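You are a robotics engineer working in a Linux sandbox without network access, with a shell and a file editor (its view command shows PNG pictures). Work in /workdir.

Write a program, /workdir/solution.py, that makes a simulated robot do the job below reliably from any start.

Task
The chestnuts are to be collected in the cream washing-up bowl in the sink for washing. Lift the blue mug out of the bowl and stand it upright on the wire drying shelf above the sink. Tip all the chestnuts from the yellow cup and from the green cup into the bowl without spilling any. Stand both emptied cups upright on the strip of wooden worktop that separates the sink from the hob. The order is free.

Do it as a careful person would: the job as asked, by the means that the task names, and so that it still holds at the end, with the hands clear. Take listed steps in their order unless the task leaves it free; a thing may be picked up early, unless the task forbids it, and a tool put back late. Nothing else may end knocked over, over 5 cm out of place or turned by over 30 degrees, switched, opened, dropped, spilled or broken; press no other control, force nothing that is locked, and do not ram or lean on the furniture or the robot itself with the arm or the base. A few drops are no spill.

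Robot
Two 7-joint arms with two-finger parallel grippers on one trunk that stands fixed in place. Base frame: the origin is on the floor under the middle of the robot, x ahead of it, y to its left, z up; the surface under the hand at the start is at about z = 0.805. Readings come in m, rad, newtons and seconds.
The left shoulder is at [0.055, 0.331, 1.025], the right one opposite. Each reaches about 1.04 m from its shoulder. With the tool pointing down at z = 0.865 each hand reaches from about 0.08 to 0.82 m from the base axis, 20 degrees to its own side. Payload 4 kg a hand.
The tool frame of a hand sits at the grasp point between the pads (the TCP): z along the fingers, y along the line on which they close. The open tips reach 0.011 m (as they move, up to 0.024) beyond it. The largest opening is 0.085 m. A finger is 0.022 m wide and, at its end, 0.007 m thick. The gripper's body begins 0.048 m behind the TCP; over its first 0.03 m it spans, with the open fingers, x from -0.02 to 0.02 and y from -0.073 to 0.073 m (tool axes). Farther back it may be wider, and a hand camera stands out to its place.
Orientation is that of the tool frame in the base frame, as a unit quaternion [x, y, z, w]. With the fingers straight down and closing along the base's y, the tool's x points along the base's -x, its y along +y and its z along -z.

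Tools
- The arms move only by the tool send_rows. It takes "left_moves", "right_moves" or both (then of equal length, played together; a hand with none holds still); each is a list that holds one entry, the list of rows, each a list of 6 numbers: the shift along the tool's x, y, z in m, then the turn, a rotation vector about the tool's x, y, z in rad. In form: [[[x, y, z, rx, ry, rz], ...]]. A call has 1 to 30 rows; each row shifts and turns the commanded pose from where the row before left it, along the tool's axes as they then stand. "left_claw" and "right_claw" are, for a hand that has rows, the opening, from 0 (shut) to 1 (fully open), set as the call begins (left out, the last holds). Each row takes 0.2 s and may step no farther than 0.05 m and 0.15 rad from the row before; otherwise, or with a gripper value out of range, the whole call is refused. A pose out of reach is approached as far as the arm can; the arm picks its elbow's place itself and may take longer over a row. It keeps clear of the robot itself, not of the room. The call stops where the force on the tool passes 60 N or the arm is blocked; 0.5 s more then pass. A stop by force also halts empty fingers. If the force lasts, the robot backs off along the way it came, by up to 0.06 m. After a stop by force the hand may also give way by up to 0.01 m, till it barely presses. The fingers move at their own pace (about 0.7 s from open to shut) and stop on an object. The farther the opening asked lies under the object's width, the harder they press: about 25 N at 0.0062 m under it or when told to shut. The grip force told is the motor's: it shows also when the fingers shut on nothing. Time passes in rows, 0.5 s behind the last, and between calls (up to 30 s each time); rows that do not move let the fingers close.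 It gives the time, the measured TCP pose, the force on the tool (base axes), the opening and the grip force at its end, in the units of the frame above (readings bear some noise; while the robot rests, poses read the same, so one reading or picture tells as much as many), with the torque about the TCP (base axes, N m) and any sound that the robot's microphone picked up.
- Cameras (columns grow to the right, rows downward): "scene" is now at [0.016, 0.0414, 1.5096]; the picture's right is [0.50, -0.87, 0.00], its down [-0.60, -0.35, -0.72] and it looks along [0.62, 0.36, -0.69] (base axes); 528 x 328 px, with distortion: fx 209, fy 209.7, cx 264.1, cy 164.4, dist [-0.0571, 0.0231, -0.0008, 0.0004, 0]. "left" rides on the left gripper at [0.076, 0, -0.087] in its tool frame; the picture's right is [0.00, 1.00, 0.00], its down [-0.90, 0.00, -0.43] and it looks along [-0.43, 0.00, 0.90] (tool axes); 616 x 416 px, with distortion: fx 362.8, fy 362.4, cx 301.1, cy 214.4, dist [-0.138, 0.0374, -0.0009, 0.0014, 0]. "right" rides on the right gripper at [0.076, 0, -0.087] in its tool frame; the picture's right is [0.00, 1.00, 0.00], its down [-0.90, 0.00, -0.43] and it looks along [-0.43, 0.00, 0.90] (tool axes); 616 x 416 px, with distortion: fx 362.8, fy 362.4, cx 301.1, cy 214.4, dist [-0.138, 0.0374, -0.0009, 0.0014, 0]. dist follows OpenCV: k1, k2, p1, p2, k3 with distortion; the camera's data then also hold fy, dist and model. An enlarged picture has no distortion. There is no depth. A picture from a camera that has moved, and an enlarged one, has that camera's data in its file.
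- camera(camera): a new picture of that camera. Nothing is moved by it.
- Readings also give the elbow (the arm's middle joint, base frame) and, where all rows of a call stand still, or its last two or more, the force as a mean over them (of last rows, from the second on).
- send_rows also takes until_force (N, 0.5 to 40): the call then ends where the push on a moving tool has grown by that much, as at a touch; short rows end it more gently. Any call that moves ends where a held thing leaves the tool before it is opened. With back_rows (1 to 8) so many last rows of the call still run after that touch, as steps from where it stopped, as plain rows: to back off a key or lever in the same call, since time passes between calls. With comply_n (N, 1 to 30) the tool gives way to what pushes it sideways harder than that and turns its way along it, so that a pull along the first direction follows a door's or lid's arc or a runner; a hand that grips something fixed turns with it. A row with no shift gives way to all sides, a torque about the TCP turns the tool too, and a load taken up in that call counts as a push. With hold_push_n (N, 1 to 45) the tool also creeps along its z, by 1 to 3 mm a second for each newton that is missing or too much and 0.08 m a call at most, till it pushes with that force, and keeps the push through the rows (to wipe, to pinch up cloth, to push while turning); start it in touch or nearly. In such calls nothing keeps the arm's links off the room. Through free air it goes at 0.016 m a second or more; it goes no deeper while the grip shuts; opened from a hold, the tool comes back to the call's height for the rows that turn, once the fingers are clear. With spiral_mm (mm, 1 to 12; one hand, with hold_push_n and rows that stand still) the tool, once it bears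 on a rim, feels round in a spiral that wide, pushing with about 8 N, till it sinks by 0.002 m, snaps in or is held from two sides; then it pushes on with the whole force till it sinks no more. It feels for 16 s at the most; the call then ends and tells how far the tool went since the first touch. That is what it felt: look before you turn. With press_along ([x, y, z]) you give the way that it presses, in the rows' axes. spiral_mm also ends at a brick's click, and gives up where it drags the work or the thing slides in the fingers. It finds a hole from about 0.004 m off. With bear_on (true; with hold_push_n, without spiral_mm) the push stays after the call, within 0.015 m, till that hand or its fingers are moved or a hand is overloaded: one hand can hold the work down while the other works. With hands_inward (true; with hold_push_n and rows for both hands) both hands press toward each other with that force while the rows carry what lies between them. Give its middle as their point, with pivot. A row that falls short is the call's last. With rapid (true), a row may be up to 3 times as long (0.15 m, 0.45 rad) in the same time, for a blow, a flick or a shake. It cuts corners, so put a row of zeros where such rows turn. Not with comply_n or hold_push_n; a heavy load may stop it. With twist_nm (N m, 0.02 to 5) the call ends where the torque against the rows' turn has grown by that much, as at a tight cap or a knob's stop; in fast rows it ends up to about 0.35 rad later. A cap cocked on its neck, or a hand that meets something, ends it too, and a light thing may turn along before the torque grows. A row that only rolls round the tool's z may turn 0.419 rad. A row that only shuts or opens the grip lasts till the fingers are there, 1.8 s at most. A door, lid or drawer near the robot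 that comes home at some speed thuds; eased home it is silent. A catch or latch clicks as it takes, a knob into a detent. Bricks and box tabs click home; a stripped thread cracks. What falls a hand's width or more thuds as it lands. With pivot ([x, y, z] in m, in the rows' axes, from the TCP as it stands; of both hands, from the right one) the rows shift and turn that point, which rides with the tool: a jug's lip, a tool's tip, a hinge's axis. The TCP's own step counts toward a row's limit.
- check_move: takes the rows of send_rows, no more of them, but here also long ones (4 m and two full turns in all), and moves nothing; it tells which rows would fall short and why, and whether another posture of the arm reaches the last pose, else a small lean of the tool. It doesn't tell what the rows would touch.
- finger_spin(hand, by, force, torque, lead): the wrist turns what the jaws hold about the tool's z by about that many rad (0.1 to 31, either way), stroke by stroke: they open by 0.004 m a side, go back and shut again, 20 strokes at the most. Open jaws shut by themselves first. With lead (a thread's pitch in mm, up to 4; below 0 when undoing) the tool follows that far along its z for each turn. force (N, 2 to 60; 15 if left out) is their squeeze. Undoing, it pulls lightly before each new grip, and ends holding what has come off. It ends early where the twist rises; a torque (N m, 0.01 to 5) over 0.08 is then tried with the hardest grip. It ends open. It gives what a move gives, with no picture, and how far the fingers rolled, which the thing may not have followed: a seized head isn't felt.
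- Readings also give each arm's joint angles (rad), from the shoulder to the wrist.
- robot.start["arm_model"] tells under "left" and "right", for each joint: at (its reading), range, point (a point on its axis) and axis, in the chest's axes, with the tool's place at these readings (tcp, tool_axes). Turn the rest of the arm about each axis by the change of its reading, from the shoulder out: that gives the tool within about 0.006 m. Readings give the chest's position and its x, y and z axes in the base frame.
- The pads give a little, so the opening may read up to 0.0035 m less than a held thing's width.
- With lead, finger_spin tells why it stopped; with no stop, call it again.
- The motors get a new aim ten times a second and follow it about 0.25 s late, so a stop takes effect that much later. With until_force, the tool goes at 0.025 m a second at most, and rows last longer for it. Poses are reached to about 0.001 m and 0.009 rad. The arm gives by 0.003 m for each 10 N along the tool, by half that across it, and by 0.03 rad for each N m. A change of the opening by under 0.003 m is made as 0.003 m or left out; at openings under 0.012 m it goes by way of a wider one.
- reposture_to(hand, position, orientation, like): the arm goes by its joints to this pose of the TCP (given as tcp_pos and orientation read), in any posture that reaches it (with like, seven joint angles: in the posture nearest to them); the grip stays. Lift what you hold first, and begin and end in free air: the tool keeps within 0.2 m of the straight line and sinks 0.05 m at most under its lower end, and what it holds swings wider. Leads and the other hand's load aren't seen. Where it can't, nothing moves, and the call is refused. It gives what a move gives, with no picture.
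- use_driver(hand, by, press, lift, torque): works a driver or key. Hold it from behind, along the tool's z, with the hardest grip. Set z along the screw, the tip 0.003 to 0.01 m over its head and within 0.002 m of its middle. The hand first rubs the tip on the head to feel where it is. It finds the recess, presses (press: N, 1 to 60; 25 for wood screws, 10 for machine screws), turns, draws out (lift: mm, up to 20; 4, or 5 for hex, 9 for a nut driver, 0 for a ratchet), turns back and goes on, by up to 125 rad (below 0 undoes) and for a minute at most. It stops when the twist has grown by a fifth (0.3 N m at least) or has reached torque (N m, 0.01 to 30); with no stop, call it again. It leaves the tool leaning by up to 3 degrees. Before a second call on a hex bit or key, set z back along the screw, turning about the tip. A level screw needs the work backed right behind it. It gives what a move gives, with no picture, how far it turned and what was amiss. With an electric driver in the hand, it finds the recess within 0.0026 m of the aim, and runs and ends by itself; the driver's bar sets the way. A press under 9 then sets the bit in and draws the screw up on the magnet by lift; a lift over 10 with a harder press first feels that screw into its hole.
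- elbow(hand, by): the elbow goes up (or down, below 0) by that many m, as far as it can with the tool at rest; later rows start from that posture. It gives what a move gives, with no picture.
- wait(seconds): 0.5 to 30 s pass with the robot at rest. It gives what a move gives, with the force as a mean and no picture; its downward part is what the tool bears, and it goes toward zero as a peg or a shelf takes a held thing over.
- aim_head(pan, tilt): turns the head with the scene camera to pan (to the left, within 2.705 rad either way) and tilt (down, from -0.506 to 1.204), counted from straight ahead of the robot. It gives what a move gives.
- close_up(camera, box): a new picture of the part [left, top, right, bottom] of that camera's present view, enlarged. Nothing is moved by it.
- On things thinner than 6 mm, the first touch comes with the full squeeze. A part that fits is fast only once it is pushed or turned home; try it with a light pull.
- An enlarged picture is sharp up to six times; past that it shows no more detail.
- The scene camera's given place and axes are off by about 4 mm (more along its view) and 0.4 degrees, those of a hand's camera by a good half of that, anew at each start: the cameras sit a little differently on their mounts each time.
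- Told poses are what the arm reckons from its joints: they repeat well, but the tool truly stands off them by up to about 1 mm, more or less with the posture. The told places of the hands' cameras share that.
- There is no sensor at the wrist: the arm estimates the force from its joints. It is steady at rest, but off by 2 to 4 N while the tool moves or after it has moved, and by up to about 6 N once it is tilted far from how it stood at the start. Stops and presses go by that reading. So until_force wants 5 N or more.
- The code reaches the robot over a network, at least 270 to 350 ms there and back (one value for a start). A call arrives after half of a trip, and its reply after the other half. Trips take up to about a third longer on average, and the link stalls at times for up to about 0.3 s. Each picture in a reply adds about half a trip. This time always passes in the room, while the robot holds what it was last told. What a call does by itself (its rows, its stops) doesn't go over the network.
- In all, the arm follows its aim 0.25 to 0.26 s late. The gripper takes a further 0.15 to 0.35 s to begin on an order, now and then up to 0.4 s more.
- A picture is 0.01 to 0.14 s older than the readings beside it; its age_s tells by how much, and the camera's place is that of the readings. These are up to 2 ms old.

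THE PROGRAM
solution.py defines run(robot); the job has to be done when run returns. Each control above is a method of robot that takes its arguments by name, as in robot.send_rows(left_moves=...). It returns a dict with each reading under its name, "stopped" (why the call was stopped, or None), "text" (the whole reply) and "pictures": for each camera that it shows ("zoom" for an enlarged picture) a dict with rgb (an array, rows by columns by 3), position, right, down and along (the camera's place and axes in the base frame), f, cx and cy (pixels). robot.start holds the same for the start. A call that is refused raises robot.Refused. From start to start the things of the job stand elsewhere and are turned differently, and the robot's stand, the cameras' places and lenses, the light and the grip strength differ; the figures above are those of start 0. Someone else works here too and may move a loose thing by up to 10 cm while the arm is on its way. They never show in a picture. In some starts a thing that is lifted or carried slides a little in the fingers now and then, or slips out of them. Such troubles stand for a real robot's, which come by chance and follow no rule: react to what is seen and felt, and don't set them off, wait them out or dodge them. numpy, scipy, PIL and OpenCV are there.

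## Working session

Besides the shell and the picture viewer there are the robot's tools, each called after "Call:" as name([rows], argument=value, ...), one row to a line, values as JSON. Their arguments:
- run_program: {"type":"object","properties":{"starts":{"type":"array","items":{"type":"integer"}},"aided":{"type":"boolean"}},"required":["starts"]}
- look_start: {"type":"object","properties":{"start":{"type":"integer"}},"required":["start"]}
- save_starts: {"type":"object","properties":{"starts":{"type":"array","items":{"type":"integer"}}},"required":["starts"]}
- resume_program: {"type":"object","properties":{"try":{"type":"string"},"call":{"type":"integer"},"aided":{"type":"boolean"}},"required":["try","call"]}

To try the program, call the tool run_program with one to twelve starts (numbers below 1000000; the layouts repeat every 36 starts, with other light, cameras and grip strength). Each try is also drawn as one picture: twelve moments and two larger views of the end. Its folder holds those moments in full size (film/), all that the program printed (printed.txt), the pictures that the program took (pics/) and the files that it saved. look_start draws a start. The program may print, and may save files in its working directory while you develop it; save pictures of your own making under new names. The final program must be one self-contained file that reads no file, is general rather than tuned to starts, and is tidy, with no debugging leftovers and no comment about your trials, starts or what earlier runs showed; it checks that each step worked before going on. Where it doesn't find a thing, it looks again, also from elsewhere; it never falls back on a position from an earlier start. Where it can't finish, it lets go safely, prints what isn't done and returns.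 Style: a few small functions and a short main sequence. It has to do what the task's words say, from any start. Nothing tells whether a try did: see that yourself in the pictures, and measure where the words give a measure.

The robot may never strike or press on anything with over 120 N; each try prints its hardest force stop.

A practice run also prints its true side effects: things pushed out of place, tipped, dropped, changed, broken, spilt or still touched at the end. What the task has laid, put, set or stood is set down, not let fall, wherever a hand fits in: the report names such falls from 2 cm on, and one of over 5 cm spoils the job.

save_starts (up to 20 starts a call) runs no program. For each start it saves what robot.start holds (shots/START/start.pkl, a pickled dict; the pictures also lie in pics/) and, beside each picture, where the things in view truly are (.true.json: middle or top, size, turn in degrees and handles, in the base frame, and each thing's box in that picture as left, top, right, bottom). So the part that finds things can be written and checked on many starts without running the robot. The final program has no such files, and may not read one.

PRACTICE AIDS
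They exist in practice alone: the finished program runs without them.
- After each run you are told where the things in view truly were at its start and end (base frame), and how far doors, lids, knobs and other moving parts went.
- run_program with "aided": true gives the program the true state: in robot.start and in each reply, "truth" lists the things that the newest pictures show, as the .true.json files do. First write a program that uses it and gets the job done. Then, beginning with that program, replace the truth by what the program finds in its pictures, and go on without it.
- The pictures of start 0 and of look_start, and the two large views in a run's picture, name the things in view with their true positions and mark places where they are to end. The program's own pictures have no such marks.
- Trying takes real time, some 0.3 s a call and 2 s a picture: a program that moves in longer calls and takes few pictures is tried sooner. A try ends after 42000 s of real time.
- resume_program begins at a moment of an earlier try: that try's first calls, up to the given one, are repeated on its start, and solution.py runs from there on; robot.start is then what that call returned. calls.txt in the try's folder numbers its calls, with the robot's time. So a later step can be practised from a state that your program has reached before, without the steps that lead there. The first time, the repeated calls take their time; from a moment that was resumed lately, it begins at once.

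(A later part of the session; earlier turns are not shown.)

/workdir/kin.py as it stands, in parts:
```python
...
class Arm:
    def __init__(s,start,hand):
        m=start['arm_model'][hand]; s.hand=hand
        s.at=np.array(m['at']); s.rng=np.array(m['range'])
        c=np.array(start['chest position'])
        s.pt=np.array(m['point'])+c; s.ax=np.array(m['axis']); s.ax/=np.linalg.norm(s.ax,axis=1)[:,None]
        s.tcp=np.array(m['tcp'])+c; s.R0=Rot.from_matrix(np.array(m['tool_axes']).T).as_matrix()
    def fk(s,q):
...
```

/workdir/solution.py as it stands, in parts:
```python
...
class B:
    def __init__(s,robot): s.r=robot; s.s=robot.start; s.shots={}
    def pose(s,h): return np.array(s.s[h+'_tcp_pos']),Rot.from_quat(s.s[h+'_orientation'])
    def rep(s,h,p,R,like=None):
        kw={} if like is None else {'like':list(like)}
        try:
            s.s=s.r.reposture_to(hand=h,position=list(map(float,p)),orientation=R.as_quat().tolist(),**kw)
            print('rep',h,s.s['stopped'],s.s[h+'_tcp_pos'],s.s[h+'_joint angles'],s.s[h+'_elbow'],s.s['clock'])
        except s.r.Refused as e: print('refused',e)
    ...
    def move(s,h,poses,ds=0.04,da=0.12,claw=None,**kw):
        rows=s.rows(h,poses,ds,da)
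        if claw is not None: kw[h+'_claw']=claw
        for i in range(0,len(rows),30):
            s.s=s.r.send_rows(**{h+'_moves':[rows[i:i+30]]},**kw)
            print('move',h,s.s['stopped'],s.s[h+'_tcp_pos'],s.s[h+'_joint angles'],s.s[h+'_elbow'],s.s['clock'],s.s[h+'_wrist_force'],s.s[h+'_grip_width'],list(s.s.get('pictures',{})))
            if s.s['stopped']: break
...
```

View /workdir/tmp/a.png

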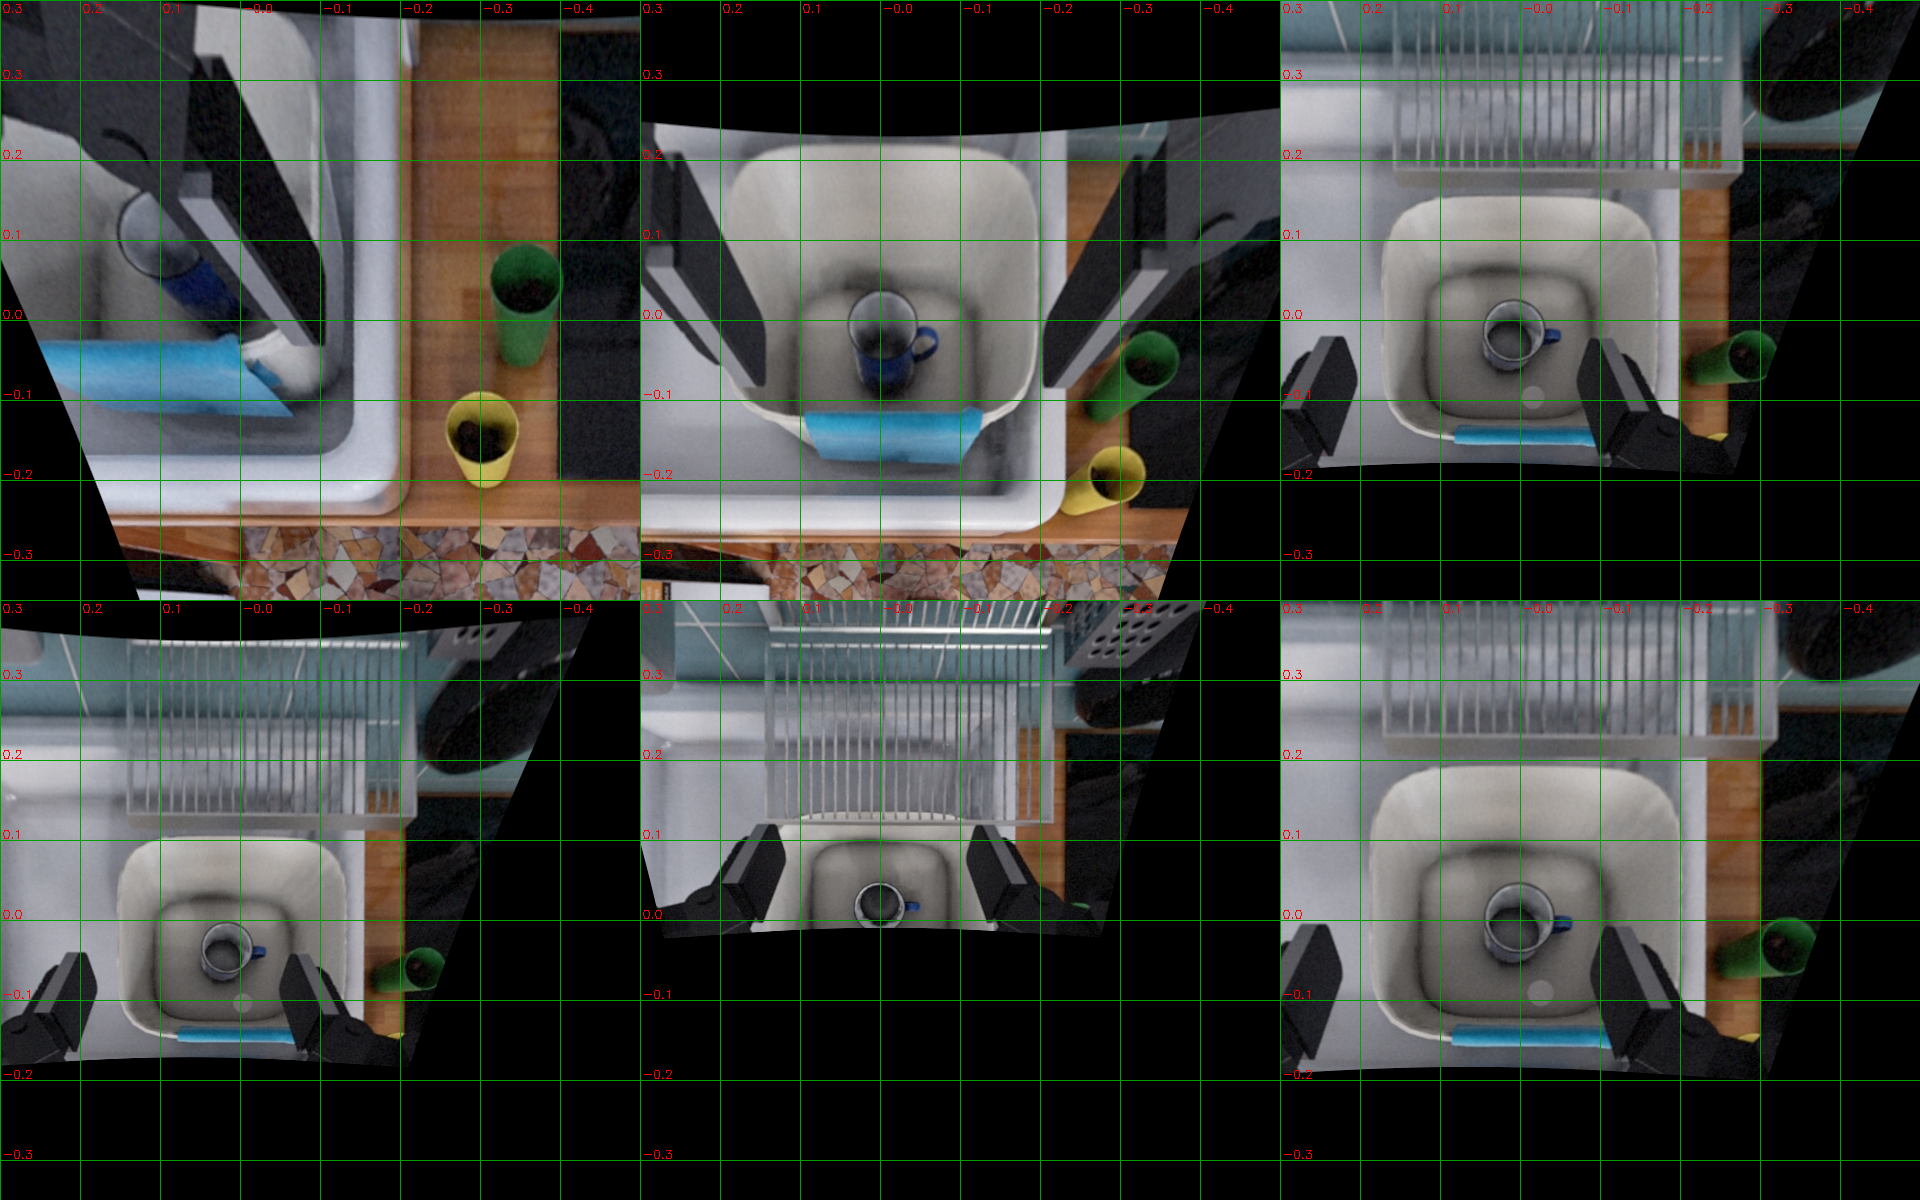

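```bash
cd /workdir; cat > plan0.py <<'E'
import numpy as np, pickle, json, glob, itertools, time
from scipy.spatial.transform import Rotation
np.set_printoptions(precision=3,suppress=True,linewidth=200)
def frames(poses):
    poses=np.asarray(poses,float); flat=poses.reshape(-1,6)
    T=np.tile(np.eye(4),(len(flat),1,1))
    T[:,:3,:3]=Rotation.from_euler('ZYZ',flat[:,3:]*[1,-1,1]+[0,180,180],degrees=True).as_matrix()
    T[:,:3,3]=flat[:,:3]
    return T.reshape(*poses.shape[:-1],4,4)
class Chain:
    def __init__(s,start,hand):
        m=start['arm_model'][hand]; c=np.array(start['chest position'])
        s.at=np.array(m['at']); s.rng=np.array(m['range'])
        s.pt=np.array(m['point'])+c; s.ax=np.array(m['axis']); s.ax/=np.linalg.norm(s.ax,axis=1)[:,None]
        s.T0=np.eye(4); s.T0[:3,:3]=Rotation.from_matrix(np.array(m['tool_axes']).T).as_matrix(); s.T0[:3,3]=m['tcp']+c
        s.K=np.zeros((7,4,4))
        for i in range(7):
            s.K[i,:3,:3]=np.cross(np.eye(3),s.ax[i]); s.K[i,:3,3]=np.cross(s.pt[i],s.ax[i])
    def fk(s,q):
        T=np.tile(np.eye(4),(len(q),1,1)); P=[];A=[]
        for i in range(7):
            P.append(T[:,:3,:3]@s.pt[i]+T[:,:3,3]); A.append(T[:,:3,:3]@s.ax[i])
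            a=(q[:,i]-s.at[i])[:,None,None]
            T=T@(np.eye(4)+np.sin(a)*s.K[i]+(1-np.cos(a))*(s.K[i]@s.K[i]))
        return T@s.T0,np.stack(P,1),np.stack(A,1)
    def ik(s,q,G,n):
        for _ in range(n):
            T,P,A=s.fk(q)
            e=np.c_[G[:,:3,3]-T[:,:3,3],0.15*np.cross(T[:,:3,:3],G[:,:3,:3],axis=1).sum(2)]
            J=np.concatenate([np.cross(A,T[:,None,:3,3]-P),0.3*A],2)
            JJ=J.transpose(0,2,1)@J
            dq=(J@np.linalg.solve(JJ+1e-4*np.eye(6),e[...,None]))[...,0]
            q=q+dq*np.minimum(1,0.4/np.abs(dq).max(1,keepdims=True).clip(1e-9))
        return q,P,np.linalg.norm(e,axis=1),np.sqrt(np.linalg.eigvalsh(JJ)[:,0].clip(0))
HAND=np.array([(0,.047,.008,.011),(0,-.047,.008,.011),(0,.05,-.015,.014),(0,-.05,-.015,.014),(0,.055,-.045,.02),(0,-.055,-.045,.02),(0,.05,-.075,.022),(0,-.05,-.075,.022),(0,0,-.075,.025),(0,0,-.13,.045),(-.036,0,-.1,.028),(.08,0,-.098,.025),(.06,.028,-.15,.025),(.06,-.028,-.15,.025),(0,0,-.19,.04),(0,0,-.25,.04)])
def clearance(X,B,bowl,cups):
    bx,by=B
    boxes=[((bx-.255,-9,0),(9,9,.805)),((bx-.27,by-.22,0),(9,by-.17,.93)),((bx-.27,by-.22,0),(bx-.21,by+.55,.93)),((bx+.118,by-.212,1.015),(9,by+.142,1.04)),((bx+.34,-9,0),(9,9,9)),((bx+.28,-9,.95),(9,by-.2,1.35)),((bx+.25,by+.17,.95),(9,9,1.35)),((-.3,-.1,0),(.07,.1,1.6)),((-.3,-.6,0),(.17,.6,.76))]
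    d=[np.linalg.norm(np.maximum(np.maximum(np.array(lo)-X,X-np.array(hi)),0),axis=-1) for lo,hi in boxes]
    o=np.abs(X[...,:2]-bowl)-[.07,.09]
    wall=np.linalg.norm(o.clip(0),axis=-1)+o.max(-1).clip(None,0)-0.072+0.2*(0.975-X[...,2]).clip(0)
    d.append(np.hypot((np.abs(wall)-.008).clip(0),(X[...,2]-.975).clip(0)))
    for c in cups: d.append(np.hypot((np.linalg.norm(X[...,:2]-c,axis=-1)-.037).clip(0),(X[...,2]-.9).clip(0)))
    return np.min(d,0)
def rate(ch,hand,routes,seeds,room,n=6):
    routes=np.array(routes,float); s=np.linspace(0,1,n+1)[1:,None]
    path=np.concatenate([routes[:,:1]]+[routes[:,i:i+1]*(1-s)+routes[:,i+1:i+2]*s for i in range(routes.shape[1]-1)],1)
    G=frames(path); q=seeds; out=[]
    for k in range(G.shape[1]):
        q,P,e,sv=ch.ik(q,G[:,k],25 if k==0 else 4)
        if k==0: q=(q+np.pi)%(2*np.pi)-np.pi; q0=q
        Xh=(G[:,k,None,:3,:3]@HAND[:,:3,None])[...,0]+G[:,k,None,:3,3]
        ch_=(clearance(Xh,*room)-HAND[:,3]).min(1)
        Xa=np.stack([P[:,2],P[:,3],(P[:,3]+P[:,4])/2,P[:,4],P[:,5]],1)
        ca=(clearance(Xa,*room)-0.05).min(1)
        jm=np.minimum(q-ch.rng[:,0],ch.rng[:,1]-q).min(1)
        out.append(np.c_[ch_,ca,jm,sv,e,P[:,3,2]])
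    out=np.array(out)
    return q0,np.c_[out[...,:4].min(0),out[...,4].max(0),out[...,5].min(0)]
def seeds_for(hand,routes,sw):
    G=frames(np.array(routes)[:,0]); w=G[:,:3,3]-0.31*G[:,:3,2]
    sgn=-1 if hand=='left' else 1
    az=np.arctan2(w[:,1]+sgn*0.33,w[:,0]-0.06)
    q=np.tile([0,0.4,0,1.5,0,0.9,0.],(len(w),1)); q[:,0]=sgn*(az+sw); q[:,2]=sgn*sw
    return q
def layout(i):
    th={}
    for f in glob.glob(f'shots/{i}/pics/*.true.json'):
        for t in json.load(open(f))['things']: th[(t['name'],tuple(t.get('centre',t.get('top'))))]=t
    B=[np.array(k[1][:2]) for k in th if k[0].startswith('washing')][0]
    return B,sorted([np.array(k[1][:2]) for k in th if k[0].startswith('plastic')],key=lambda c:c[0])
def cup_routes(c,bowl):
    R=[];K=[]
    for h,t,ph,roll in itertools.product(range(-120,151,15),(40,50,60),range(-90,91,20),(-155,155)):
        g=np.array([*c,.872,h,t,0]); back=np.r_[-frames(g)[:3,2]*0.1,0,0,0]
        hov=g+back; hov[2]=1.1; up=g.copy(); up[2]=1.08
        d=np.array([np.cos(np.radians(ph)),np.sin(np.radians(ph))])*0.02
        over=np.array([*(bowl+d+[-0.02,0]),1.08,ph,t,0]); 
        if abs(ph-h)>100: continue
        pour=np.array([*over[:2],1.06,ph,132-t,roll])
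        R.append([hov,g+back,g,up,over,pour]);K.append((h,t,ph,roll))
    return np.array(R),np.array(K)
def score(o): return np.min([o[:,0]/0.015,o[:,1]/0.04,o[:,2]/0.15,o[:,3]/0.03,np.where(o[:,4]<1e-3,9,-1)],0)
if __name__=='__main__':
    for i in range(36):
        st=pickle.load(open(f'shots/{i}/start.pkl','rb')); B,cups=layout(i)
        for j,c in enumerate(cups):
            R,K=cup_routes(c,B); room=(B,B,[cups[1-j]]); msg=f'{i} B{B} c{c-B}'
            G=frames(R); 
            for hand in ['right','left']:
                ch=Chain(st,hand); w=np.linalg.norm(G[...,:3,3]-0.31*G[...,:3,2]-ch.pt[1],axis=-1); ok=((w>0.25)&(w<0.73)).all(1)
                Xh=(G[:,2,None,:3,:3]@HAND[:,:3,None])[...,0]+G[:,2,None,:3,3]; ok&=(clearance(Xh,*room)-HAND[:,3]).min(1)>0.003
                if not ok.any(): msg+=f' | {hand[0]} none'; continue
                RR=np.concatenate([R[ok]]*3); KK=np.concatenate([K[ok]]*3); sw=np.repeat([-0.8,0,0.8],ok.sum())
                q0,o=rate(ch,hand,RR,seeds_for(hand,RR,sw),room,4); s=score(o); b=s.argmax()
                msg+=f' | {hand[0]} n={(s>0.7).sum()} s={s[b]:.2f} {KK[b]} sw{sw[b]} {o[b,:4]}'
            print(msg,flush=True)
E
time python3 plan0.py
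```

```text
0 B[0.47 0.49] c[-0.184 -0.269] | r n=2 s=1.18 [  90   60   70 -155] sw-0.8 [0.018 0.055 0.219 0.051] | l n=4 s=0.78 [ 75  40  70 155] sw0.0 [0.012 0.039 0.213 0.101]
0 B[0.47 0.49] c[-0.055 -0.333] | r n=26 s=1.37 [  75   60   70 -155] sw-0.8 [0.043 0.055 0.221 0.052] | l n=4 s=0.74 [ 75  40  70 155] sw0.0 [0.012 0.03  0.208 0.095]
1 B[0.62 0.14] c[-0.179 -0.306] | r n=80 s=2.54 [ 90  60  90 155] sw-0.8 [0.038 0.141 0.514 0.082] | l n=0 s=0.62 [ 30  40  70 155] sw0.8 [0.012 0.025 0.097 0.046]
1 B[0.62 0.14] c[-0.029 -0.35 ] | r n=135 s=2.82 [ 75  60  90 155] sw0.0 [0.044 0.141 0.714 0.085] | l n=16 s=0.82 [ 15  50  10 155] sw0.8 [0.016 0.033 0.368 0.041]
2 B[0.52 0.44] c[-0.131 -0.27 ] | r n=23 s=1.61 [ 90  60  90 155] sw-0.8 [0.032 0.125 0.411 0.048] | l n=2 s=0.78 [ 75  40  70 155] sw0.0 [0.012 0.034 0.252 0.105]
2 B[0.52 0.44] c[ 0.051 -0.288] | r n=56 s=1.70 [  90   60   70 -155] sw0.0 [0.04  0.083 0.508 0.051] | l n=30 s=1.42 [ 60  50  70 155] sw0.8 [0.022 0.116 0.212 0.104]
3 B[0.47 0.29] c[ 0.02 -0.3 ] | r n=82 s=1.93 [ 90  60  90 155] sw0.0 [0.044 0.141 0.506 0.058] | l n=8 s=1.42 [ 30  60  50 155] sw0.8 [0.025 0.065 0.212 0.123]
3 B[0.47 0.29] c[ 0.166 -0.262] | r n=45 s=1.60 [ 90  60  90 155] sw0.8 [0.024 0.064 0.589 0.07 ] | l none
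4 B[0.47 0.19] c[-0.189 -0.361] | r n=37 s=1.78 [120  60  90 155] sw-0.8 [0.044 0.141 0.405 0.053] | l n=5 s=0.78 [-120   40  -70 -155] sw0.0 [0.012 0.081 0.246 0.089]
4 B[0.47 0.19] c[ 0.018 -0.295] | r n=82 s=2.21 [ 90  60  90 155] sw0.0 [0.044 0.141 0.496 0.066] | l n=0 s=0.69 [ 30  50  30 155] sw0.8 [0.015 0.028 0.269 0.083]
5 B[0.57 0.14] c[-0.175 -0.293] | r n=83 s=2.57 [105  60  90 155] sw-0.8 [0.043 0.14  0.573 0.077] | l n=0 s=0.09 [ 30  40  50 155] sw0.8 [0.009 0.004 0.168 0.066]
5 B[0.57 0.14] c[-0.005 -0.302] | r n=116 s=2.77 [ 75  60  90 155] sw0.0 [0.044 0.14  0.569 0.083] | l n=3 s=0.78 [ 15  50  10 155] sw0.8 [0.012 0.039 0.261 0.068]
6 B[0.62 0.14] c[-0.04  -0.316] | r n=121 s=1.88 [ 60  60  90 155] sw-0.8 [0.028 0.141 0.463 0.082] | l n=13 s=0.97 [ 15  50  10 155] sw0.8 [0.016 0.039 0.369 0.061]
6 B[0.62 0.14] c[ 0.08  -0.326] | r n=29 s=1.51 [  90   60   50 -155] sw-0.8 [0.023 0.104 0.331 0.05 ] | l n=0 s=0.34 [ -45   40  -70 -155] sw-0.8 [0.005 0.081 0.5   0.064]
7 B[0.62 0.19] c[-0.219 -0.299] | r n=85 s=2.60 [105  60  90 155] sw-0.8 [0.044 0.141 0.572 0.078] | l n=0 s=0.42 [ 15  40  50 155] sw0.8 [0.009 0.017 0.376 0.107]
7 B[0.62 0.19] c[ 0.124 -0.347] | r n=179 s=2.07 [ 30  60  90 155] sw-0.8 [0.031 0.141 0.462 0.081] | l n=76 s=1.48 [-15  50  70 155] sw0.0 [0.022 0.067 0.44  0.073]
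8 B[0.47 0.19] c[-0.149 -0.301] | r n=50 s=2.04 [ 135   60   70 -155] sw-0.8 [0.032 0.128 0.374 0.061] | l n=0 s=-0.40 [ 45  40  50 155] sw0.8 [ 0.009 -0.005 -0.061  0.063]
8 B[0.47 0.19] c[ 0.172 -0.294] | r n=105 s=1.67 [  60   60   70 -155] sw-0.8 [0.025 0.153 0.573 0.056] | l n=9 s=1.28 [ 30  50  50 155] sw0.8 [0.019 0.056 0.352 0.039]
9 B[0.47 0.49] c[-0.198 -0.283] | r n=16 s=1.35 [ 105   60   70 -155] sw-0.8 [0.033 0.062 0.414 0.041] | l n=2 s=0.78 [ 90  40  70 155] sw0.0 [0.012 0.063 0.126 0.103]
9 B[0.47 0.49] c[-0.033 -0.271] | r n=31 s=1.35 [ 105   60   70 -155] sw0.0 [0.021 0.054 0.566 0.053] | l n=9 s=1.16 [ 75  50  70 155] sw0.0 [0.022 0.046 0.239 0.101]
10 B[0.62 0.09] c[-0.207 -0.35 ] | r n=81 s=2.90 [ 90  60  90 155] sw-0.8 [0.044 0.14  0.547 0.087] | l n=6 s=0.78 [ -45   40  -70 -155] sw0.8 [0.012 0.038 0.679 0.038]
10 B[0.62 0.09] c[ 0.019 -0.311] | r n=146 s=2.95 [ 60  60  90 155] sw0.8 [0.044 0.14  0.496 0.101] | l n=6 s=1.07 [   0   50  -50 -155] sw0.8 [0.016 0.052 0.416 0.056]
11 B[0.52 0.24] c[-0.025 -0.26 ] | r n=46 s=1.48 [ 90  50  70 155] sw-0.8 [0.022 0.116 0.678 0.068] | l none
11 B[0.52 0.24] c[ 0.154 -0.323] | r n=142 s=1.71 [ 30  60  70 155] sw-0.8 [0.026 0.153 0.259 0.054] | l n=26 s=1.48 [  0  50  70 155] sw0.8 [0.022 0.082 0.248 0.058]
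12 B[0.57 0.19] c[-0.207 -0.339] | r n=57 s=2.44 [105  60  90 155] sw-0.8 [0.044 0.141 0.465 0.073] | l n=1 s=0.78 [ -45   40  -70 -155] sw0.8 [0.012 0.033 0.367 0.032]
12 B[0.57 0.19] c[ 0.022 -0.257] | r n=22 s=1.32 [ 90  50  50 155] sw-0.8 [0.02  0.116 0.654 0.058] | l none
13 B[0.57 0.49] c[-0.097 -0.267] | r none | l n=10 s=1.19 [ 75  50  50 155] sw0.0 [0.018 0.051 0.232 0.061]
13 B[0.57 0.49] c[ 0.162 -0.313] | r none | l n=103 s=1.75 [ 15  60  50 155] sw0.8 [0.026 0.099 0.312 0.057]
14 B[0.67 0.19] c[-0.042 -0.289] | r n=142 s=1.90 [ 60  60  90 155] sw-0.8 [0.029 0.14  0.537 0.069] | l n=10 s=0.95 [ 30  50  10 155] sw0.8 [0.014 0.055 0.384 0.047]
14 B[0.67 0.19] c[ 0.086 -0.341] | r n=110 s=2.29 [ 75  60  90 155] sw-0.8 [0.041 0.14  0.708 0.069] | l n=0 s=0.63 [ -45   40  -70 -155] sw-0.8 [0.009 0.081 0.465 0.047]
15 B[0.47 0.19] c[-0.146 -0.285] | r n=45 s=1.77 [105  60  90 155] sw-0.8 [0.035 0.14  0.314 0.053] | l n=0 s=-0.14 [ 45  40  50 155] sw0.8 [ 0.009  0.003 -0.021  0.076]
15 B[0.47 0.19] c[ 0.032 -0.28 ] | r n=85 s=2.19 [ 90  60  90 155] sw0.0 [0.042 0.14  0.548 0.066] | l n=0 s=0.38 [ 30  40  50 155] sw0.8 [0.006 0.055 0.205 0.083]
16 B[0.67 0.09] c[-0.181 -0.331] | r n=90 s=2.76 [ 90  60  90 155] sw-0.8 [0.044 0.141 0.649 0.083] | l n=3 s=0.78 [ -30   40  -70 -155] sw0.8 [0.012 0.051 0.857 0.057]
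16 B[0.67 0.09] c[ 0.092 -0.309] | r n=190 s=2.66 [ 45  60  90 155] sw-0.8 [0.04  0.141 0.795 0.083] | l n=0 s=-0.18 [ -15   50  -50 -155] sw-0.8 [-0.003  0.038  0.322  0.033]
17 B[0.47 0.39] c[-0.06  -0.276] | r n=54 s=1.74 [105  60  90 155] sw0.0 [0.026 0.12  0.636 0.054] | l n=0 s=0.53 [ 75  40  70 155] sw0.0 [0.012 0.021 0.18  0.109]
17 B[0.47 0.39] c[ 0.161 -0.293] | r n=77 s=1.67 [ 75  60  90 155] sw-0.8 [0.025 0.138 0.847 0.051] | l n=26 s=1.59 [ 45  60  70 155] sw0.8 [0.024 0.097 0.38  0.104]
18 B[0.57 0.19] c[-0.091 -0.322] | r n=94 s=2.71 [ 90  60  90 155] sw0.0 [0.044 0.141 0.467 0.081] | l n=0 s=0.68 [-15  50  10 155] sw0.8 [0.01  0.036 0.157 0.062]
18 B[0.57 0.19] c[ 0.072 -0.304] | r n=119 s=2.20 [ 75  60  90 155] sw-0.8 [0.033 0.141 0.882 0.073] | l n=2 s=0.78 [ 15  40  70 155] sw0.0 [0.012 0.045 0.352 0.061]
19 B[0.47 0.39] c[-0.083 -0.276] | r n=49 s=1.78 [  90   60   70 -155] sw-0.8 [0.038 0.094 0.344 0.053] | l n=0 s=0.40 [ 75  50  50 155] sw0.0 [0.021 0.017 0.06  0.092]
19 B[0.47 0.39] c[ 0.163 -0.275] | r n=51 s=1.67 [ 75  60  90 155] sw-0.8 [0.025 0.136 0.867 0.052] | l n=10 s=1.01 [ 60  50  70 155] sw0.0 [0.015 0.045 0.318 0.064]
20 B[0.52 0.54] c[-0.065 -0.265] | r none | l n=12 s=1.25 [ 90  50  70 155] sw0.0 [0.022 0.093 0.188 0.089]
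20 B[0.52 0.54] c[ 0.16  -0.275] | r none | l n=38 s=1.67 [ 75  60  90 155] sw-0.8 [0.025 0.071 0.3   0.057]
21 B[0.67 0.19] c[-0.164 -0.3  ] | r n=119 s=2.29 [105  60  90 155] sw-0.8 [0.044 0.14  0.606 0.069] | l n=6 s=0.84 [ 30  50  10 155] sw0.8 [0.016 0.034 0.312 0.049]
21 B[0.67 0.19] c[ 0.075 -0.261] | r n=40 s=0.90 [ 90  60  70 155] sw0.8 [0.023 0.153 0.228 0.027] | l none
22 B[0.57 0.49] c[-0.212 -0.33 ] | r none | l n=0 s=0.68 [ 75  40  70 155] sw0.0 [0.012 0.027 0.219 0.097]
22 B[0.57 0.49] c[ 0.004 -0.26 ] | r none | l n=9 s=0.78 [ 75  40  70 155] sw-0.8 [0.012 0.039 0.394 0.071]
23 B[0.67 0.19] c[-0.086 -0.26 ] | r n=62 s=1.48 [ 90  50  70 155] sw-0.8 [0.022 0.116 0.841 0.055] | l none
23 B[0.67 0.19] c[ 0.156 -0.295] | r n=144 s=1.68 [ 45  60  50 155] sw-0.8 [0.025 0.154 0.95  0.058] | l none
24 B[0.57 0.39] c[-0.057 -0.276] | r n=66 s=1.74 [ 105   60   70 -155] sw0.0 [0.026 0.109 0.27  0.058] | l n=3 s=0.78 [ 75  40  70 155] sw0.0 [0.012 0.06  0.144 0.078]
24 B[0.57 0.39] c[ 0.123 -0.278] | r n=48 s=1.66 [ 75  60  90 155] sw-0.8 [0.025 0.14  0.451 0.05 ] | l n=0 s=0.68 [ 45  40  70 155] sw-0.8 [0.01  0.042 0.585 0.071]
25 B[0.57 0.19] c[-0.133 -0.343] | r n=76 s=2.43 [ 90  60  90 155] sw-0.8 [0.044 0.141 0.489 0.073] | l n=2 s=0.78 [ -30   40  -70 -155] sw0.8 [0.012 0.054 0.561 0.038]
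25 B[0.57 0.19] c[ 0.003 -0.289] | r n=81 s=2.40 [105  60  90 155] sw-0.8 [0.036 0.135 0.466 0.074] | l n=0 s=0.29 [ 30  40  50 155] sw0.0 [0.004 0.023 0.432 0.058]
26 B[0.67 0.14] c[-0.202 -0.366] | r n=90 s=2.57 [105  60  90 155] sw-0.8 [0.044 0.14  0.408 0.077] | l n=20 s=0.78 [-30  40  70 155] sw0.8 [0.012 0.044 0.179 0.051]
26 B[0.67 0.14] c[ 0.176 -0.352] | r n=202 s=1.67 [ 15  60  30 155] sw-0.8 [0.025 0.077 0.675 0.053] | l n=0 s=0.40 [ -30   60  -50 -155] sw-0.8 [0.006 0.02  0.403 0.039]
27 B[0.62 0.44] c[-0.159 -0.266] | r n=6 s=1.29 [  90   60   50 -155] sw-0.8 [0.028 0.071 0.312 0.039] | l n=9 s=1.08 [ 75  50  50 155] sw0.0 [0.017 0.043 0.211 0.071]
27 B[0.62 0.44] c[ 0.133 -0.352] | r n=28 s=1.26 [  75   60   50 -155] sw0.0 [0.026 0.068 0.314 0.038] | l n=162 s=2.00 [ 30  60  50 155] sw0.8 [0.03  0.097 0.498 0.077]
28 B[0.62 0.09] c[-0.2   -0.323] | r n=80 s=2.90 [ 90  60  90 155] sw-0.8 [0.044 0.14  0.526 0.087] | l n=0 s=0.59 [ -30   40  -70 -155] sw0.8 [0.009 0.026 0.679 0.052]
28 B[0.62 0.09] c[ 0.01  -0.359] | r n=174 s=2.94 [ 75  60  90 155] sw0.0 [0.044 0.141 0.634 0.088] | l n=51 s=1.45 [ -30   50  -70 -155] sw0.8 [0.022 0.061 0.704 0.043]
29 B[0.62 0.09] c[-0.078 -0.347] | r n=124 s=2.95 [ 75  60  90 155] sw0.0 [0.044 0.141 0.563 0.089] | l n=5 s=0.78 [ -45   40  -70 -155] sw0.0 [0.012 0.072 0.671 0.08 ]
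29 B[0.62 0.09] c[ 0.118 -0.356] | r n=182 s=2.15 [ 30  60  90 155] sw-0.8 [0.032 0.118 0.501 0.087] | l n=16 s=1.46 [ -30   50  -70 -155] sw0.0 [0.022 0.068 0.403 0.044]
30 B[0.52 0.34] c[-0.095 -0.275] | r n=68 s=1.89 [ 90  60  90 155] sw-0.8 [0.037 0.14  0.435 0.057] | l n=0 s=0.48 [ 45  40  50 155] sw0.8 [0.007 0.069 0.147 0.109]
30 B[0.52 0.34] c[ 0.057 -0.357] | r n=104 s=2.37 [ 90  60  90 155] sw0.8 [0.044 0.095 0.397 0.079] | l n=34 s=1.63 [ 30  60  50 155] sw0.8 [0.039 0.065 0.365 0.107]
31 B[0.47 0.19] c[-0.164 -0.283] | r n=36 s=1.70 [105  60  90 155] sw-0.8 [0.033 0.14  0.255 0.055] | l n=0 s=-0.22 [ 45  40  50 155] sw0.8 [ 0.009 -0.002 -0.034  0.079]
31 B[0.47 0.19] c[ 0.015 -0.349] | r n=79 s=2.21 [ 90  60  90 155] sw0.0 [0.044 0.14  0.497 0.066] | l n=6 s=1.12 [-30  50  50 155] sw0.8 [0.018 0.045 0.399 0.035]
32 B[0.57 0.19] c[-0.137 -0.338] | r n=69 s=2.44 [ 90  60  90 155] sw-0.8 [0.044 0.141 0.473 0.073] | l n=2 s=0.78 [ -30   40  -70 -155] sw0.8 [0.012 0.054 0.543 0.04 ]
32 B[0.57 0.19] c[-0.026 -0.26 ] | r n=21 s=0.78 [ 75  40  70 155] sw-0.8 [0.012 0.073 0.47  0.086] | l none
33 B[0.57 0.39] c[-0.151 -0.268] | r n=35 s=1.67 [ 90  60  90 155] sw0.8 [0.03  0.07  0.406 0.05 ] | l n=0 s=0.62 [ 75  50  50 155] sw0.0 [0.019 0.025 0.094 0.084]
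33 B[0.57 0.39] c[ 0.161 -0.336] | r n=94 s=1.67 [ 45  60  90 155] sw-0.8 [0.025 0.14  0.452 0.05 ] | l n=88 s=1.76 [ 15  60  50 155] sw0.8 [0.026 0.097 0.406 0.065]
34 B[0.57 0.19] c[-0.081 -0.315] | r n=94 s=2.71 [ 90  60  90 155] sw0.0 [0.044 0.141 0.503 0.081] | l n=4 s=0.75 [  0  50  10 155] sw0.8 [0.016 0.03  0.155 0.062]
34 B[0.57 0.19] c[ 0.169 -0.357] | r n=178 s=1.67 [ 30  60  70 155] sw-0.8 [0.025 0.139 0.447 0.05 ] | l n=46 s=1.48 [-30  50  70 155] sw0.8 [0.022 0.068 0.241 0.048]
35 B[0.47 0.29] c[-0.218 -0.355] | r n=34 s=1.86 [ 150   60   70 -155] sw-0.8 [0.041 0.126 0.364 0.056] | l n=2 s=0.78 [-120   40  -70 -155] sw0.0 [0.012 0.081 0.152 0.073]
35 B[0.47 0.29] c[-0.05  -0.284] | r n=76 s=2.00 [105  60  90 155] sw0.0 [0.034 0.141 0.52  0.06 ] | l n=0 s=0.62 [ 30  50  50 155] sw0.8 [0.009 0.039 0.207 0.117]
real	1m10.092s
user	1m9.249s
sys	0m0.294s
```

```bash
cd /workdir; cat > motion.py <<'E'
import itertools

import cv2
import numpy as np
from scipy.spatial.transform import Rotation

TOP_Z, SINK_Z, BOWL_Z, SHELF_Z = 0.8, 0.93, 0.971, 1.038
CUP_H, CUP_R, MUG_H, MUG_R, MUG_Z = 0.1, 0.0365, 0.08, 0.043, 0.919
OUTWARD = {"left": 1, "right": -1}
HAND = np.array([(0, .047, .008, .011), (0, -.047, .008, .011), (0, .05, -.015, .014), (0, -.05, -.015, .014),
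                 (0, .055, -.045, .02), (0, -.055, -.045, .02), (0, .05, -.075, .022), (0, -.05, -.075, .022),
                 (0, 0, -.075, .025), (0, 0, -.13, .045), (-.036, 0, -.1, .028), (.08, 0, -.098, .025),
                 (.06, .028, -.15, .025), (.06, -.028, -.15, .025), (0, 0, -.19, .04), (0, 0, -.25, .04)])


def unit(degrees):
    return np.stack([np.cos(np.radians(degrees)), np.sin(np.radians(degrees))], -1)


def frames(poses):
    poses = np.asarray(poses, float)
    flat = poses.reshape(-1, 6)
    out = np.tile(np.eye(4), (len(flat), 1, 1))
    out[:, :3, :3] = Rotation.from_euler("ZYZ", flat[:, 3:] * [1, -1, 1] + [0, 180, 180], degrees=True).as_matrix()
    out[:, :3, 3] = flat[:, :3]
    return out.reshape(*poses.shape[:-1], 4, 4)


def backed(pose, by):
    return np.r_[pose[:3] - by * frames(pose)[:3, 2], pose[3:]]


def at_height(pose, z):
    return np.r_[pose[:2], z, pose[3:]]


def clearance(points, room):
    (sx, sy), (tx, ty) = room["shelf"], room["strip"]
    boxes = [((tx - .24, -9, 0), (9, 9, TOP_Z + .005)),
             ((tx - .25, ty + .09, 0), (9, ty + .14, SINK_Z)), ((tx - .25, ty + .09, 0), (tx - .19, 9, SINK_Z)),
             ((sx - .112, sy - .177, SHELF_Z - .023), (9, sy + .177, SHELF_Z)), ((sx + .11, -9, 0), (9, 9, 9)),
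             ((sx + .05, -9, .95), (9, sy - .165, 1.35)), ((sx + .02, sy + .2, .95), (9, 9, 1.35)),
             ((-.3, -.1, 0), (.07, .1, 1.6))]
    gaps = [np.linalg.norm(np.maximum(np.subtract(low, points), points - high).clip(0), axis=-1) for low, high in boxes]
    xy, z = points[..., :2], points[..., 2]
    off = np.abs(xy - room["bowl"]) - (.07, .09)
    wall = np.linalg.norm(off.clip(0), axis=-1) + off.max(-1).clip(None, 0) - .072 + .2 * (BOWL_Z - z).clip(0)
    gaps.append(np.hypot((np.abs(wall) - .008).clip(0), (z - BOWL_Z - .004).clip(0)))
    for x, y, top in room["standing"]:
        gaps.append(np.hypot((np.linalg.norm(xy - (x, y), axis=-1) - .04).clip(0), (z - top).clip(0)))
    return np.min(gaps, 0)


class Chain:
    def __init__(self, start, hand):
        model, chest = start["arm_model"][hand], np.array(start["chest position"])
        self.at, self.range = np.array(model["at"]), np.array(model["range"])
        self.points, self.axes = model["point"] + chest, np.array(model["axis"])
        self.axes /= np.linalg.norm(self.axes, axis=1, keepdims=True)
        self.tool = np.eye(4)
        self.tool[:3] = np.c_[np.transpose(model["tool_axes"]), model["tcp"] + chest]
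        self.twists = np.zeros((7, 4, 4))
        self.twists[:, :3, :3] = np.cross(np.eye(3), self.axes[:, None])
        self.twists[:, :3, 3] = np.cross(self.points, self.axes)

    def forward(self, q):
        link, points, axes = np.tile(np.eye(4), (len(q), 1, 1)), [], []
        for angle, point, axis, twist in zip((q - self.at).T[..., None, None], self.points, self.axes, self.twists):
            points.append(link[:, :3, :3] @ point + link[:, :3, 3])
            axes.append(link[:, :3, :3] @ axis)
            link = link @ (np.eye(4) + np.sin(angle) * twist + (1 - np.cos(angle)) * (twist @ twist))
        return link @ self.tool, np.stack(points, 1), np.stack(axes, 1)

    def follow(self, q, goal, rounds):
        for _ in range(rounds):
            tool, points, axes = self.forward(q)
            miss = np.c_[goal[:, :3, 3] - tool[:, :3, 3], .15 * np.cross(tool[:, :3, :3], goal[:, :3, :3], axis=1).sum(2)]
            jac = np.concatenate([np.cross(axes, tool[:, None, :3, 3] - points), .3 * axes], 2)
            square = jac.transpose(0, 2, 1) @ jac
            step = (jac @ np.linalg.solve(square + 1e-4 * np.eye(6), miss[..., None]))[..., 0]
            q = q + step / np.maximum(1, np.abs(step).max(1, keepdims=True) / .4)
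        ease = np.sqrt(np.linalg.eigvalsh(square)[:, 0].clip(0))
        return q, np.where(np.linalg.norm(miss, axis=1) < .001, ease, 0)

    def margins(self, q, room):
        tool, points, _ = self.forward(q)
        hand = HAND[:, :3] @ tool[:, :3, :3].transpose(0, 2, 1) + tool[:, None, :3, 3]
        return np.c_[(clearance(hand, room) - HAND[:, 3]).min(1) / .015, (clearance(points[:, 2:6], room).min(1) - .05) / .04,
                     np.minimum(q - self.range[:, 0], self.range[:, 1] - q).min(1) / .15]


class Arm:
    def __init__(self, robot, hand):
        self.robot, self.hand, self.chain, self.reply = robot, hand, Chain(robot.start, hand), robot.start

    def read(self, name):
        return np.array(self.reply[f"{self.hand}_{name}"])

    def pose(self):
        heading, tilt, roll = Rotation.from_quat(self.read("orientation")).as_euler("ZYZ", degrees=True)
        return np.r_[self.read("tcp_pos"), heading, 180 - tilt, roll % 360 - 180]

    def look(self):
        return self.robot.camera(camera=self.hand)["pictures"][self.hand]

    def posture(self, q):
        tool = self.chain.forward(np.array([q]))[0][0]
        self.reply = self.robot.reposture_to(hand=self.hand, position=tool[:3, 3].tolist(), like=list(map(float, q)),
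                                             orientation=Rotation.from_matrix(tool[:3, :3]).as_quat().tolist())

    def park(self):
        self.posture([-1.0, -.2, 0, 1.5, 0, .9, 0])

    def send(self, rows, **options):
        self.reply = self.robot.send_rows(**{f"{self.hand}_moves": [rows]}, **options)
        return not self.reply["stopped"]

    def go(self, *poses, pace=.03, **options):
        path = [self.pose()]
        for pose in poses:
            change = pose - path[-1]
            change[3] = (change[3] + 180) % 360 - 180
            count = int(max(np.linalg.norm(change[:3]), np.abs(change[3:]).sum() / 180) / pace) + 1
            path += list(np.linspace(path[-1], path[-1] + change, count + 1)[1:])
        tools = frames(path)
        steps = np.linalg.inv(tools[:-1]) @ tools[1:]
        rows = np.c_[steps[:, :3, 3], Rotation.from_matrix(steps[:, :3, :3]).as_rotvec()].tolist()
        return all(self.send(rows[i:i + 30], **options) for i in range(0, len(rows), 30))

    def grip(self, opening):
        self.send([[0] * 6], **{f"{self.hand}_claw": opening})

    def rate(self, routes, room, from_here):
        chain, now = self.chain, self.read("joint angles")
        routes = np.array(routes)
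        tools = frames(routes)
        wrists = tools[..., :3, 3] - .31 * tools[..., :3, 2] - chain.points[1]
        routes, wrists = (a[(np.abs(np.linalg.norm(wrists, axis=-1) - .49) < .243).all(1)] for a in (routes, wrists))
        if not len(routes):
            return -np.inf, self, None, None
        if from_here:
            q, margins = np.tile(now, (len(routes), 1)), []
        else:
            swing = np.repeat([-.8, 0, .8], len(routes))
            routes, wrists = np.tile(routes, (3, 1, 1)), np.tile(wrists[:, 0], (3, 1))
            q = np.tile([0, .4, 0, 1.5, 0, .9, 0], (len(routes), 1))
            q[:, 0], q[:, 2] = swing - OUTWARD[self.hand] * np.arctan2(wrists[:, 1], wrists[:, 0]), swing
            q = (chain.follow(q, frames(routes[:, 0]), 25)[0] + np.pi) % (2 * np.pi) - np.pi
            margins = [chain.margins(now + share * (q - now), room) for share in (.25, .5, .75, 1)]
        first = q
        for leg in range(routes.shape[1] - 1):
            for share in np.linspace(.2, 1, 5):
                q, ease = chain.follow(q, frames(routes[:, leg] * (1 - share) + routes[:, leg + 1] * share), 4)
                margins += [chain.margins(q, room), ease[:, None] / .03]
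        margins = np.concatenate(margins, 1)
        score = -np.log(np.exp(-3 * margins).sum(1)) / 3
        best = score.argmax()
        print(self.hand, len(routes), 'score', round(score[best], 2), 'min', round(margins[best].min(), 2), routes[best, 2].round(3).tolist(), routes[best, -1].round(3).tolist(), first[best].round(2))
        return score[best], self, routes[best], first[best]


def choose(arms, routes, room, from_here=False):
    return max((arm.rate(routes, room, from_here) for arm in arms), key=lambda plan: plan[0])[1:]


def approach(grasp):
    before = backed(grasp, .09)
    return [at_height(before, 1.13), before, grasp]


def mug_routes(mug, handle, shelf):
    for heading, tilt, side, there, shift in itertools.product(range(-90, 91, 15), (25, 33, 41), (-90, 90), range(-60, 61, 30), (-.06, 0, .06)):
        if unit(heading + side) @ unit(handle) < .4:
            grasp = np.r_[mug + .037 * unit(heading + side), MUG_Z - .018, heading, tilt, 0]
            place = np.r_[shelf + (-.03, shift) + .037 * unit(there + side), SHELF_Z + MUG_H - .018, there, tilt, 0]
            yield approach(grasp) + [at_height(grasp, 1.14), at_height(place, 1.14), place]


def pour_routes(lifted, bowl):
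    for heading, roll, short in itertools.product(range(-90, 111, 20), (-155, 155), (-.02, .03)):
        if abs(heading - lifted[3]) <= 100:
            over = np.r_[bowl - (.015, 0) - short * unit(heading), lifted[2], heading, lifted[4], 0]
            yield [lifted, over, np.r_[over[:2], 1.06, heading, 135 - lifted[4], roll]]


def cup_routes(cup, bowl):
    for heading, tilt in itertools.product(range(-120, 151, 15), (45, 57)):
        grasp = np.r_[cup, TOP_Z + CUP_H - .028, heading, tilt, 0]
        for pour in pour_routes(at_height(grasp, 1.08), bowl):
            yield approach(grasp) + pour
E
cat > devwrap.py <<'E'


# ---- development recorder
import pickle as _pickle, time as _time
np.set_printoptions(precision=3, suppress=True, linewidth=220)
class _Rec:
    def __init__(s, r): s._r=r; s.start=r.start; s.Refused=r.Refused; s.log=[]; s.n=0; s.last=r.start; s.tag=''
    def __getattr__(s, name):
        f=getattr(s._r,name)
        def call(**kw):
            out=f(**kw); s.n+=1
            if 'clock' in out: s.last=out
            for c,p in (out.get('pictures') or {}).items():
                s.log.append(dict(n=s.n,cam=c,pic=p,truth=out.get('truth'),tag=s.tag,state={k:v for k,v in s.last.items() if k not in('pictures','text','truth','arm_model')}))
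            if name in('send_rows','reposture_to','wait'):
                h=kw.get('hand') or ('left' if 'left_moves' in kw else 'right')
                extra={k:v for k,v in out.items() if not k.startswith(('left','right','chest','head','text','clock','stopped','truth','pictures'))}
                print(f"  #{s.n} {out['clock']} {name[:4]} {h[0]} {np.array(out[h+'_tcp_pos'])} w{out[h+'_grip_width']} g{out[h+'_gripper_force']} F{out[h+'_wrist_force']} q{np.array(out[h+'_joint angles']).round(2)}", out['stopped'] or '', extra or '')
            return out
        return call
_run=run
def run(robot):
    r=_Rec(robot)
    try: _run(r)
    finally: _pickle.dump(r.log,open('log.pkl','wb'))
E
cat > aided_main.py <<'E'


def truths(robot):
    return robot.camera(camera='scene')['truth']
def named(things, name):
    return [np.array(t['centre'][:2]) for t in things if t['name'] == name]

def run(robot):
    arms = [Arm(robot, h) for h in OUTWARD]
    for a in arms: a.park()
    B = named(robot.start['truth'], 'washing up bowl')[0]
    room = dict(bowl=B, shelf=B + (.23, -.035), strip=B + (-.02, -.31), standing=[])
    aim = B + (0.03, -.12)
    robot.aim_head(pan=float(np.arctan2(aim[1], aim[0])), tilt=float(np.arctan2(.58, np.linalg.norm(aim))))
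    robot.tag = 'survey'
    T = truths(robot)
    robot.close_up(camera='scene', box=[132, 20, 396, 308])
    robot.close_up(camera='scene', box=[132, 40, 330, 164])
    mug = named(T, 'enamel mug')[0] + (0, .016)
    arm, route, q = choose(arms, list(mug_routes(mug, -90, room['shelf'])), room)
    arm.posture(q); arm.grip(.5); robot.tag = 'mug hover'; arm.look()
    arm.go(route[1]); robot.tag = 'mug before'; arm.look()
    arm.go(route[2], pace=.015); robot.tag = 'mug at'; arm.look()
    arm.grip(0); robot.tag = 'mug gripped'; arm.look()
    arm.go(route[3], pace=.02); robot.tag = 'mug lifted'; arm.look()
    arm.go(route[4], at_height(route[5], route[5][2] + .015), pace=.02); robot.tag = 'mug over'; arm.look(); truths(robot)
    arm.go(at_height(route[5], route[5][2] - .015), pace=.002, until_force=6)
    arm.grip(.45); robot.tag = 'mug placed'; arm.look()
    arm.go(backed(arm.pose(), .08), pace=.015); robot.tag = 'mug left'; arm.look()
    arm.park()
    for k in range(2):
        robot.tag = 'cups'
        cups = sorted(named(truths(robot), 'plastic cup'), key=lambda c: c[0])
        room['standing'] = [(*cups[1 - k], .9)]
        arm, route, q = choose(arms, list(cup_routes(cups[k], B)), room)
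        arm.posture(q); arm.grip(1); robot.tag = 'cup hover'; arm.look()
        arm.go(route[1]); robot.tag = 'cup before'; arm.look()
        arm.go(route[2], pace=.015); robot.tag = 'cup at'; arm.look()
        arm.grip(0); robot.tag = 'cup gripped'; arm.look()
        arm.go(route[3], pace=.02); robot.tag = 'cup lifted'; arm.look(); truths(robot)
        arm.go(route[4], pace=.02); robot.tag = 'cup over'; arm.look()
        for s in (.5, .7, .85, 1):
            arm.go(route[4] * (1 - s) + route[5] * s, pace=.02); robot.tag = f'cup pour {s}'; arm.look()
        truths(robot)
        arm.go(route[4], pace=.03); robot.tag = 'cup poured'; arm.look()
        arm.go(route[3], at_height(route[2], route[2][2] + .015), pace=.02)
        arm.go(at_height(route[2], route[2][2] - .015), pace=.002, until_force=6)
        arm.grip(1); robot.tag = 'cup placed'; arm.look()
        arm.go(route[1], pace=.015); robot.tag = 'cup left'; arm.look()
        arm.go(route[0]); arm.park()
    robot.tag = 'end'; truths(robot); robot.close_up(camera='scene', box=[132, 20, 396, 308])
E
cat > sheet.py <<'E'
import sys,pickle,cv2,numpy as np,re
def sheet(items,out,cols=5,w=370,g=0.7):
    ims=[]
    for rgb,txt in items:
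        h=int(w*416/616); im=np.zeros((h,w,3),np.uint8); s=min(w/rgb.shape[1],h/rgb.shape[0]); r=cv2.resize(rgb[:,:,::-1],None,fx=s,fy=s,interpolation=cv2.INTER_AREA)[:h,:w]
        im[:r.shape[0],:r.shape[1]]=(255*(r/255.)**g); cv2.putText(im,txt,(3,14),0,0.45,(0,255,255),1); ims.append(im)
    while len(ims)%cols: ims.append(ims[0]*0)
    cv2.imwrite(out,np.vstack([np.hstack(ims[i:i+cols]) for i in range(0,len(ims),cols)]))
if __name__=='__main__':
    L=pickle.load(open(sys.argv[1]+'/log.pkl','rb')); pat=sys.argv[2] if len(sys.argv)>2 else '.'
    cols=int(sys.argv[3]) if len(sys.argv)>3 else 5
    sheet([(e['pic']['rgb'],t) for e in L for t in [f"{e['n']} {e['cam']} {e['tag']}"] if re.search(pat,t)],'tmp/a.png',cols,int(sys.argv[4]) if len(sys.argv)>4 else 300)
E
cat motion.py aided_main.py devwrap.py > solution.py; python3 -c "import solution"
```

```text
(no output)
```

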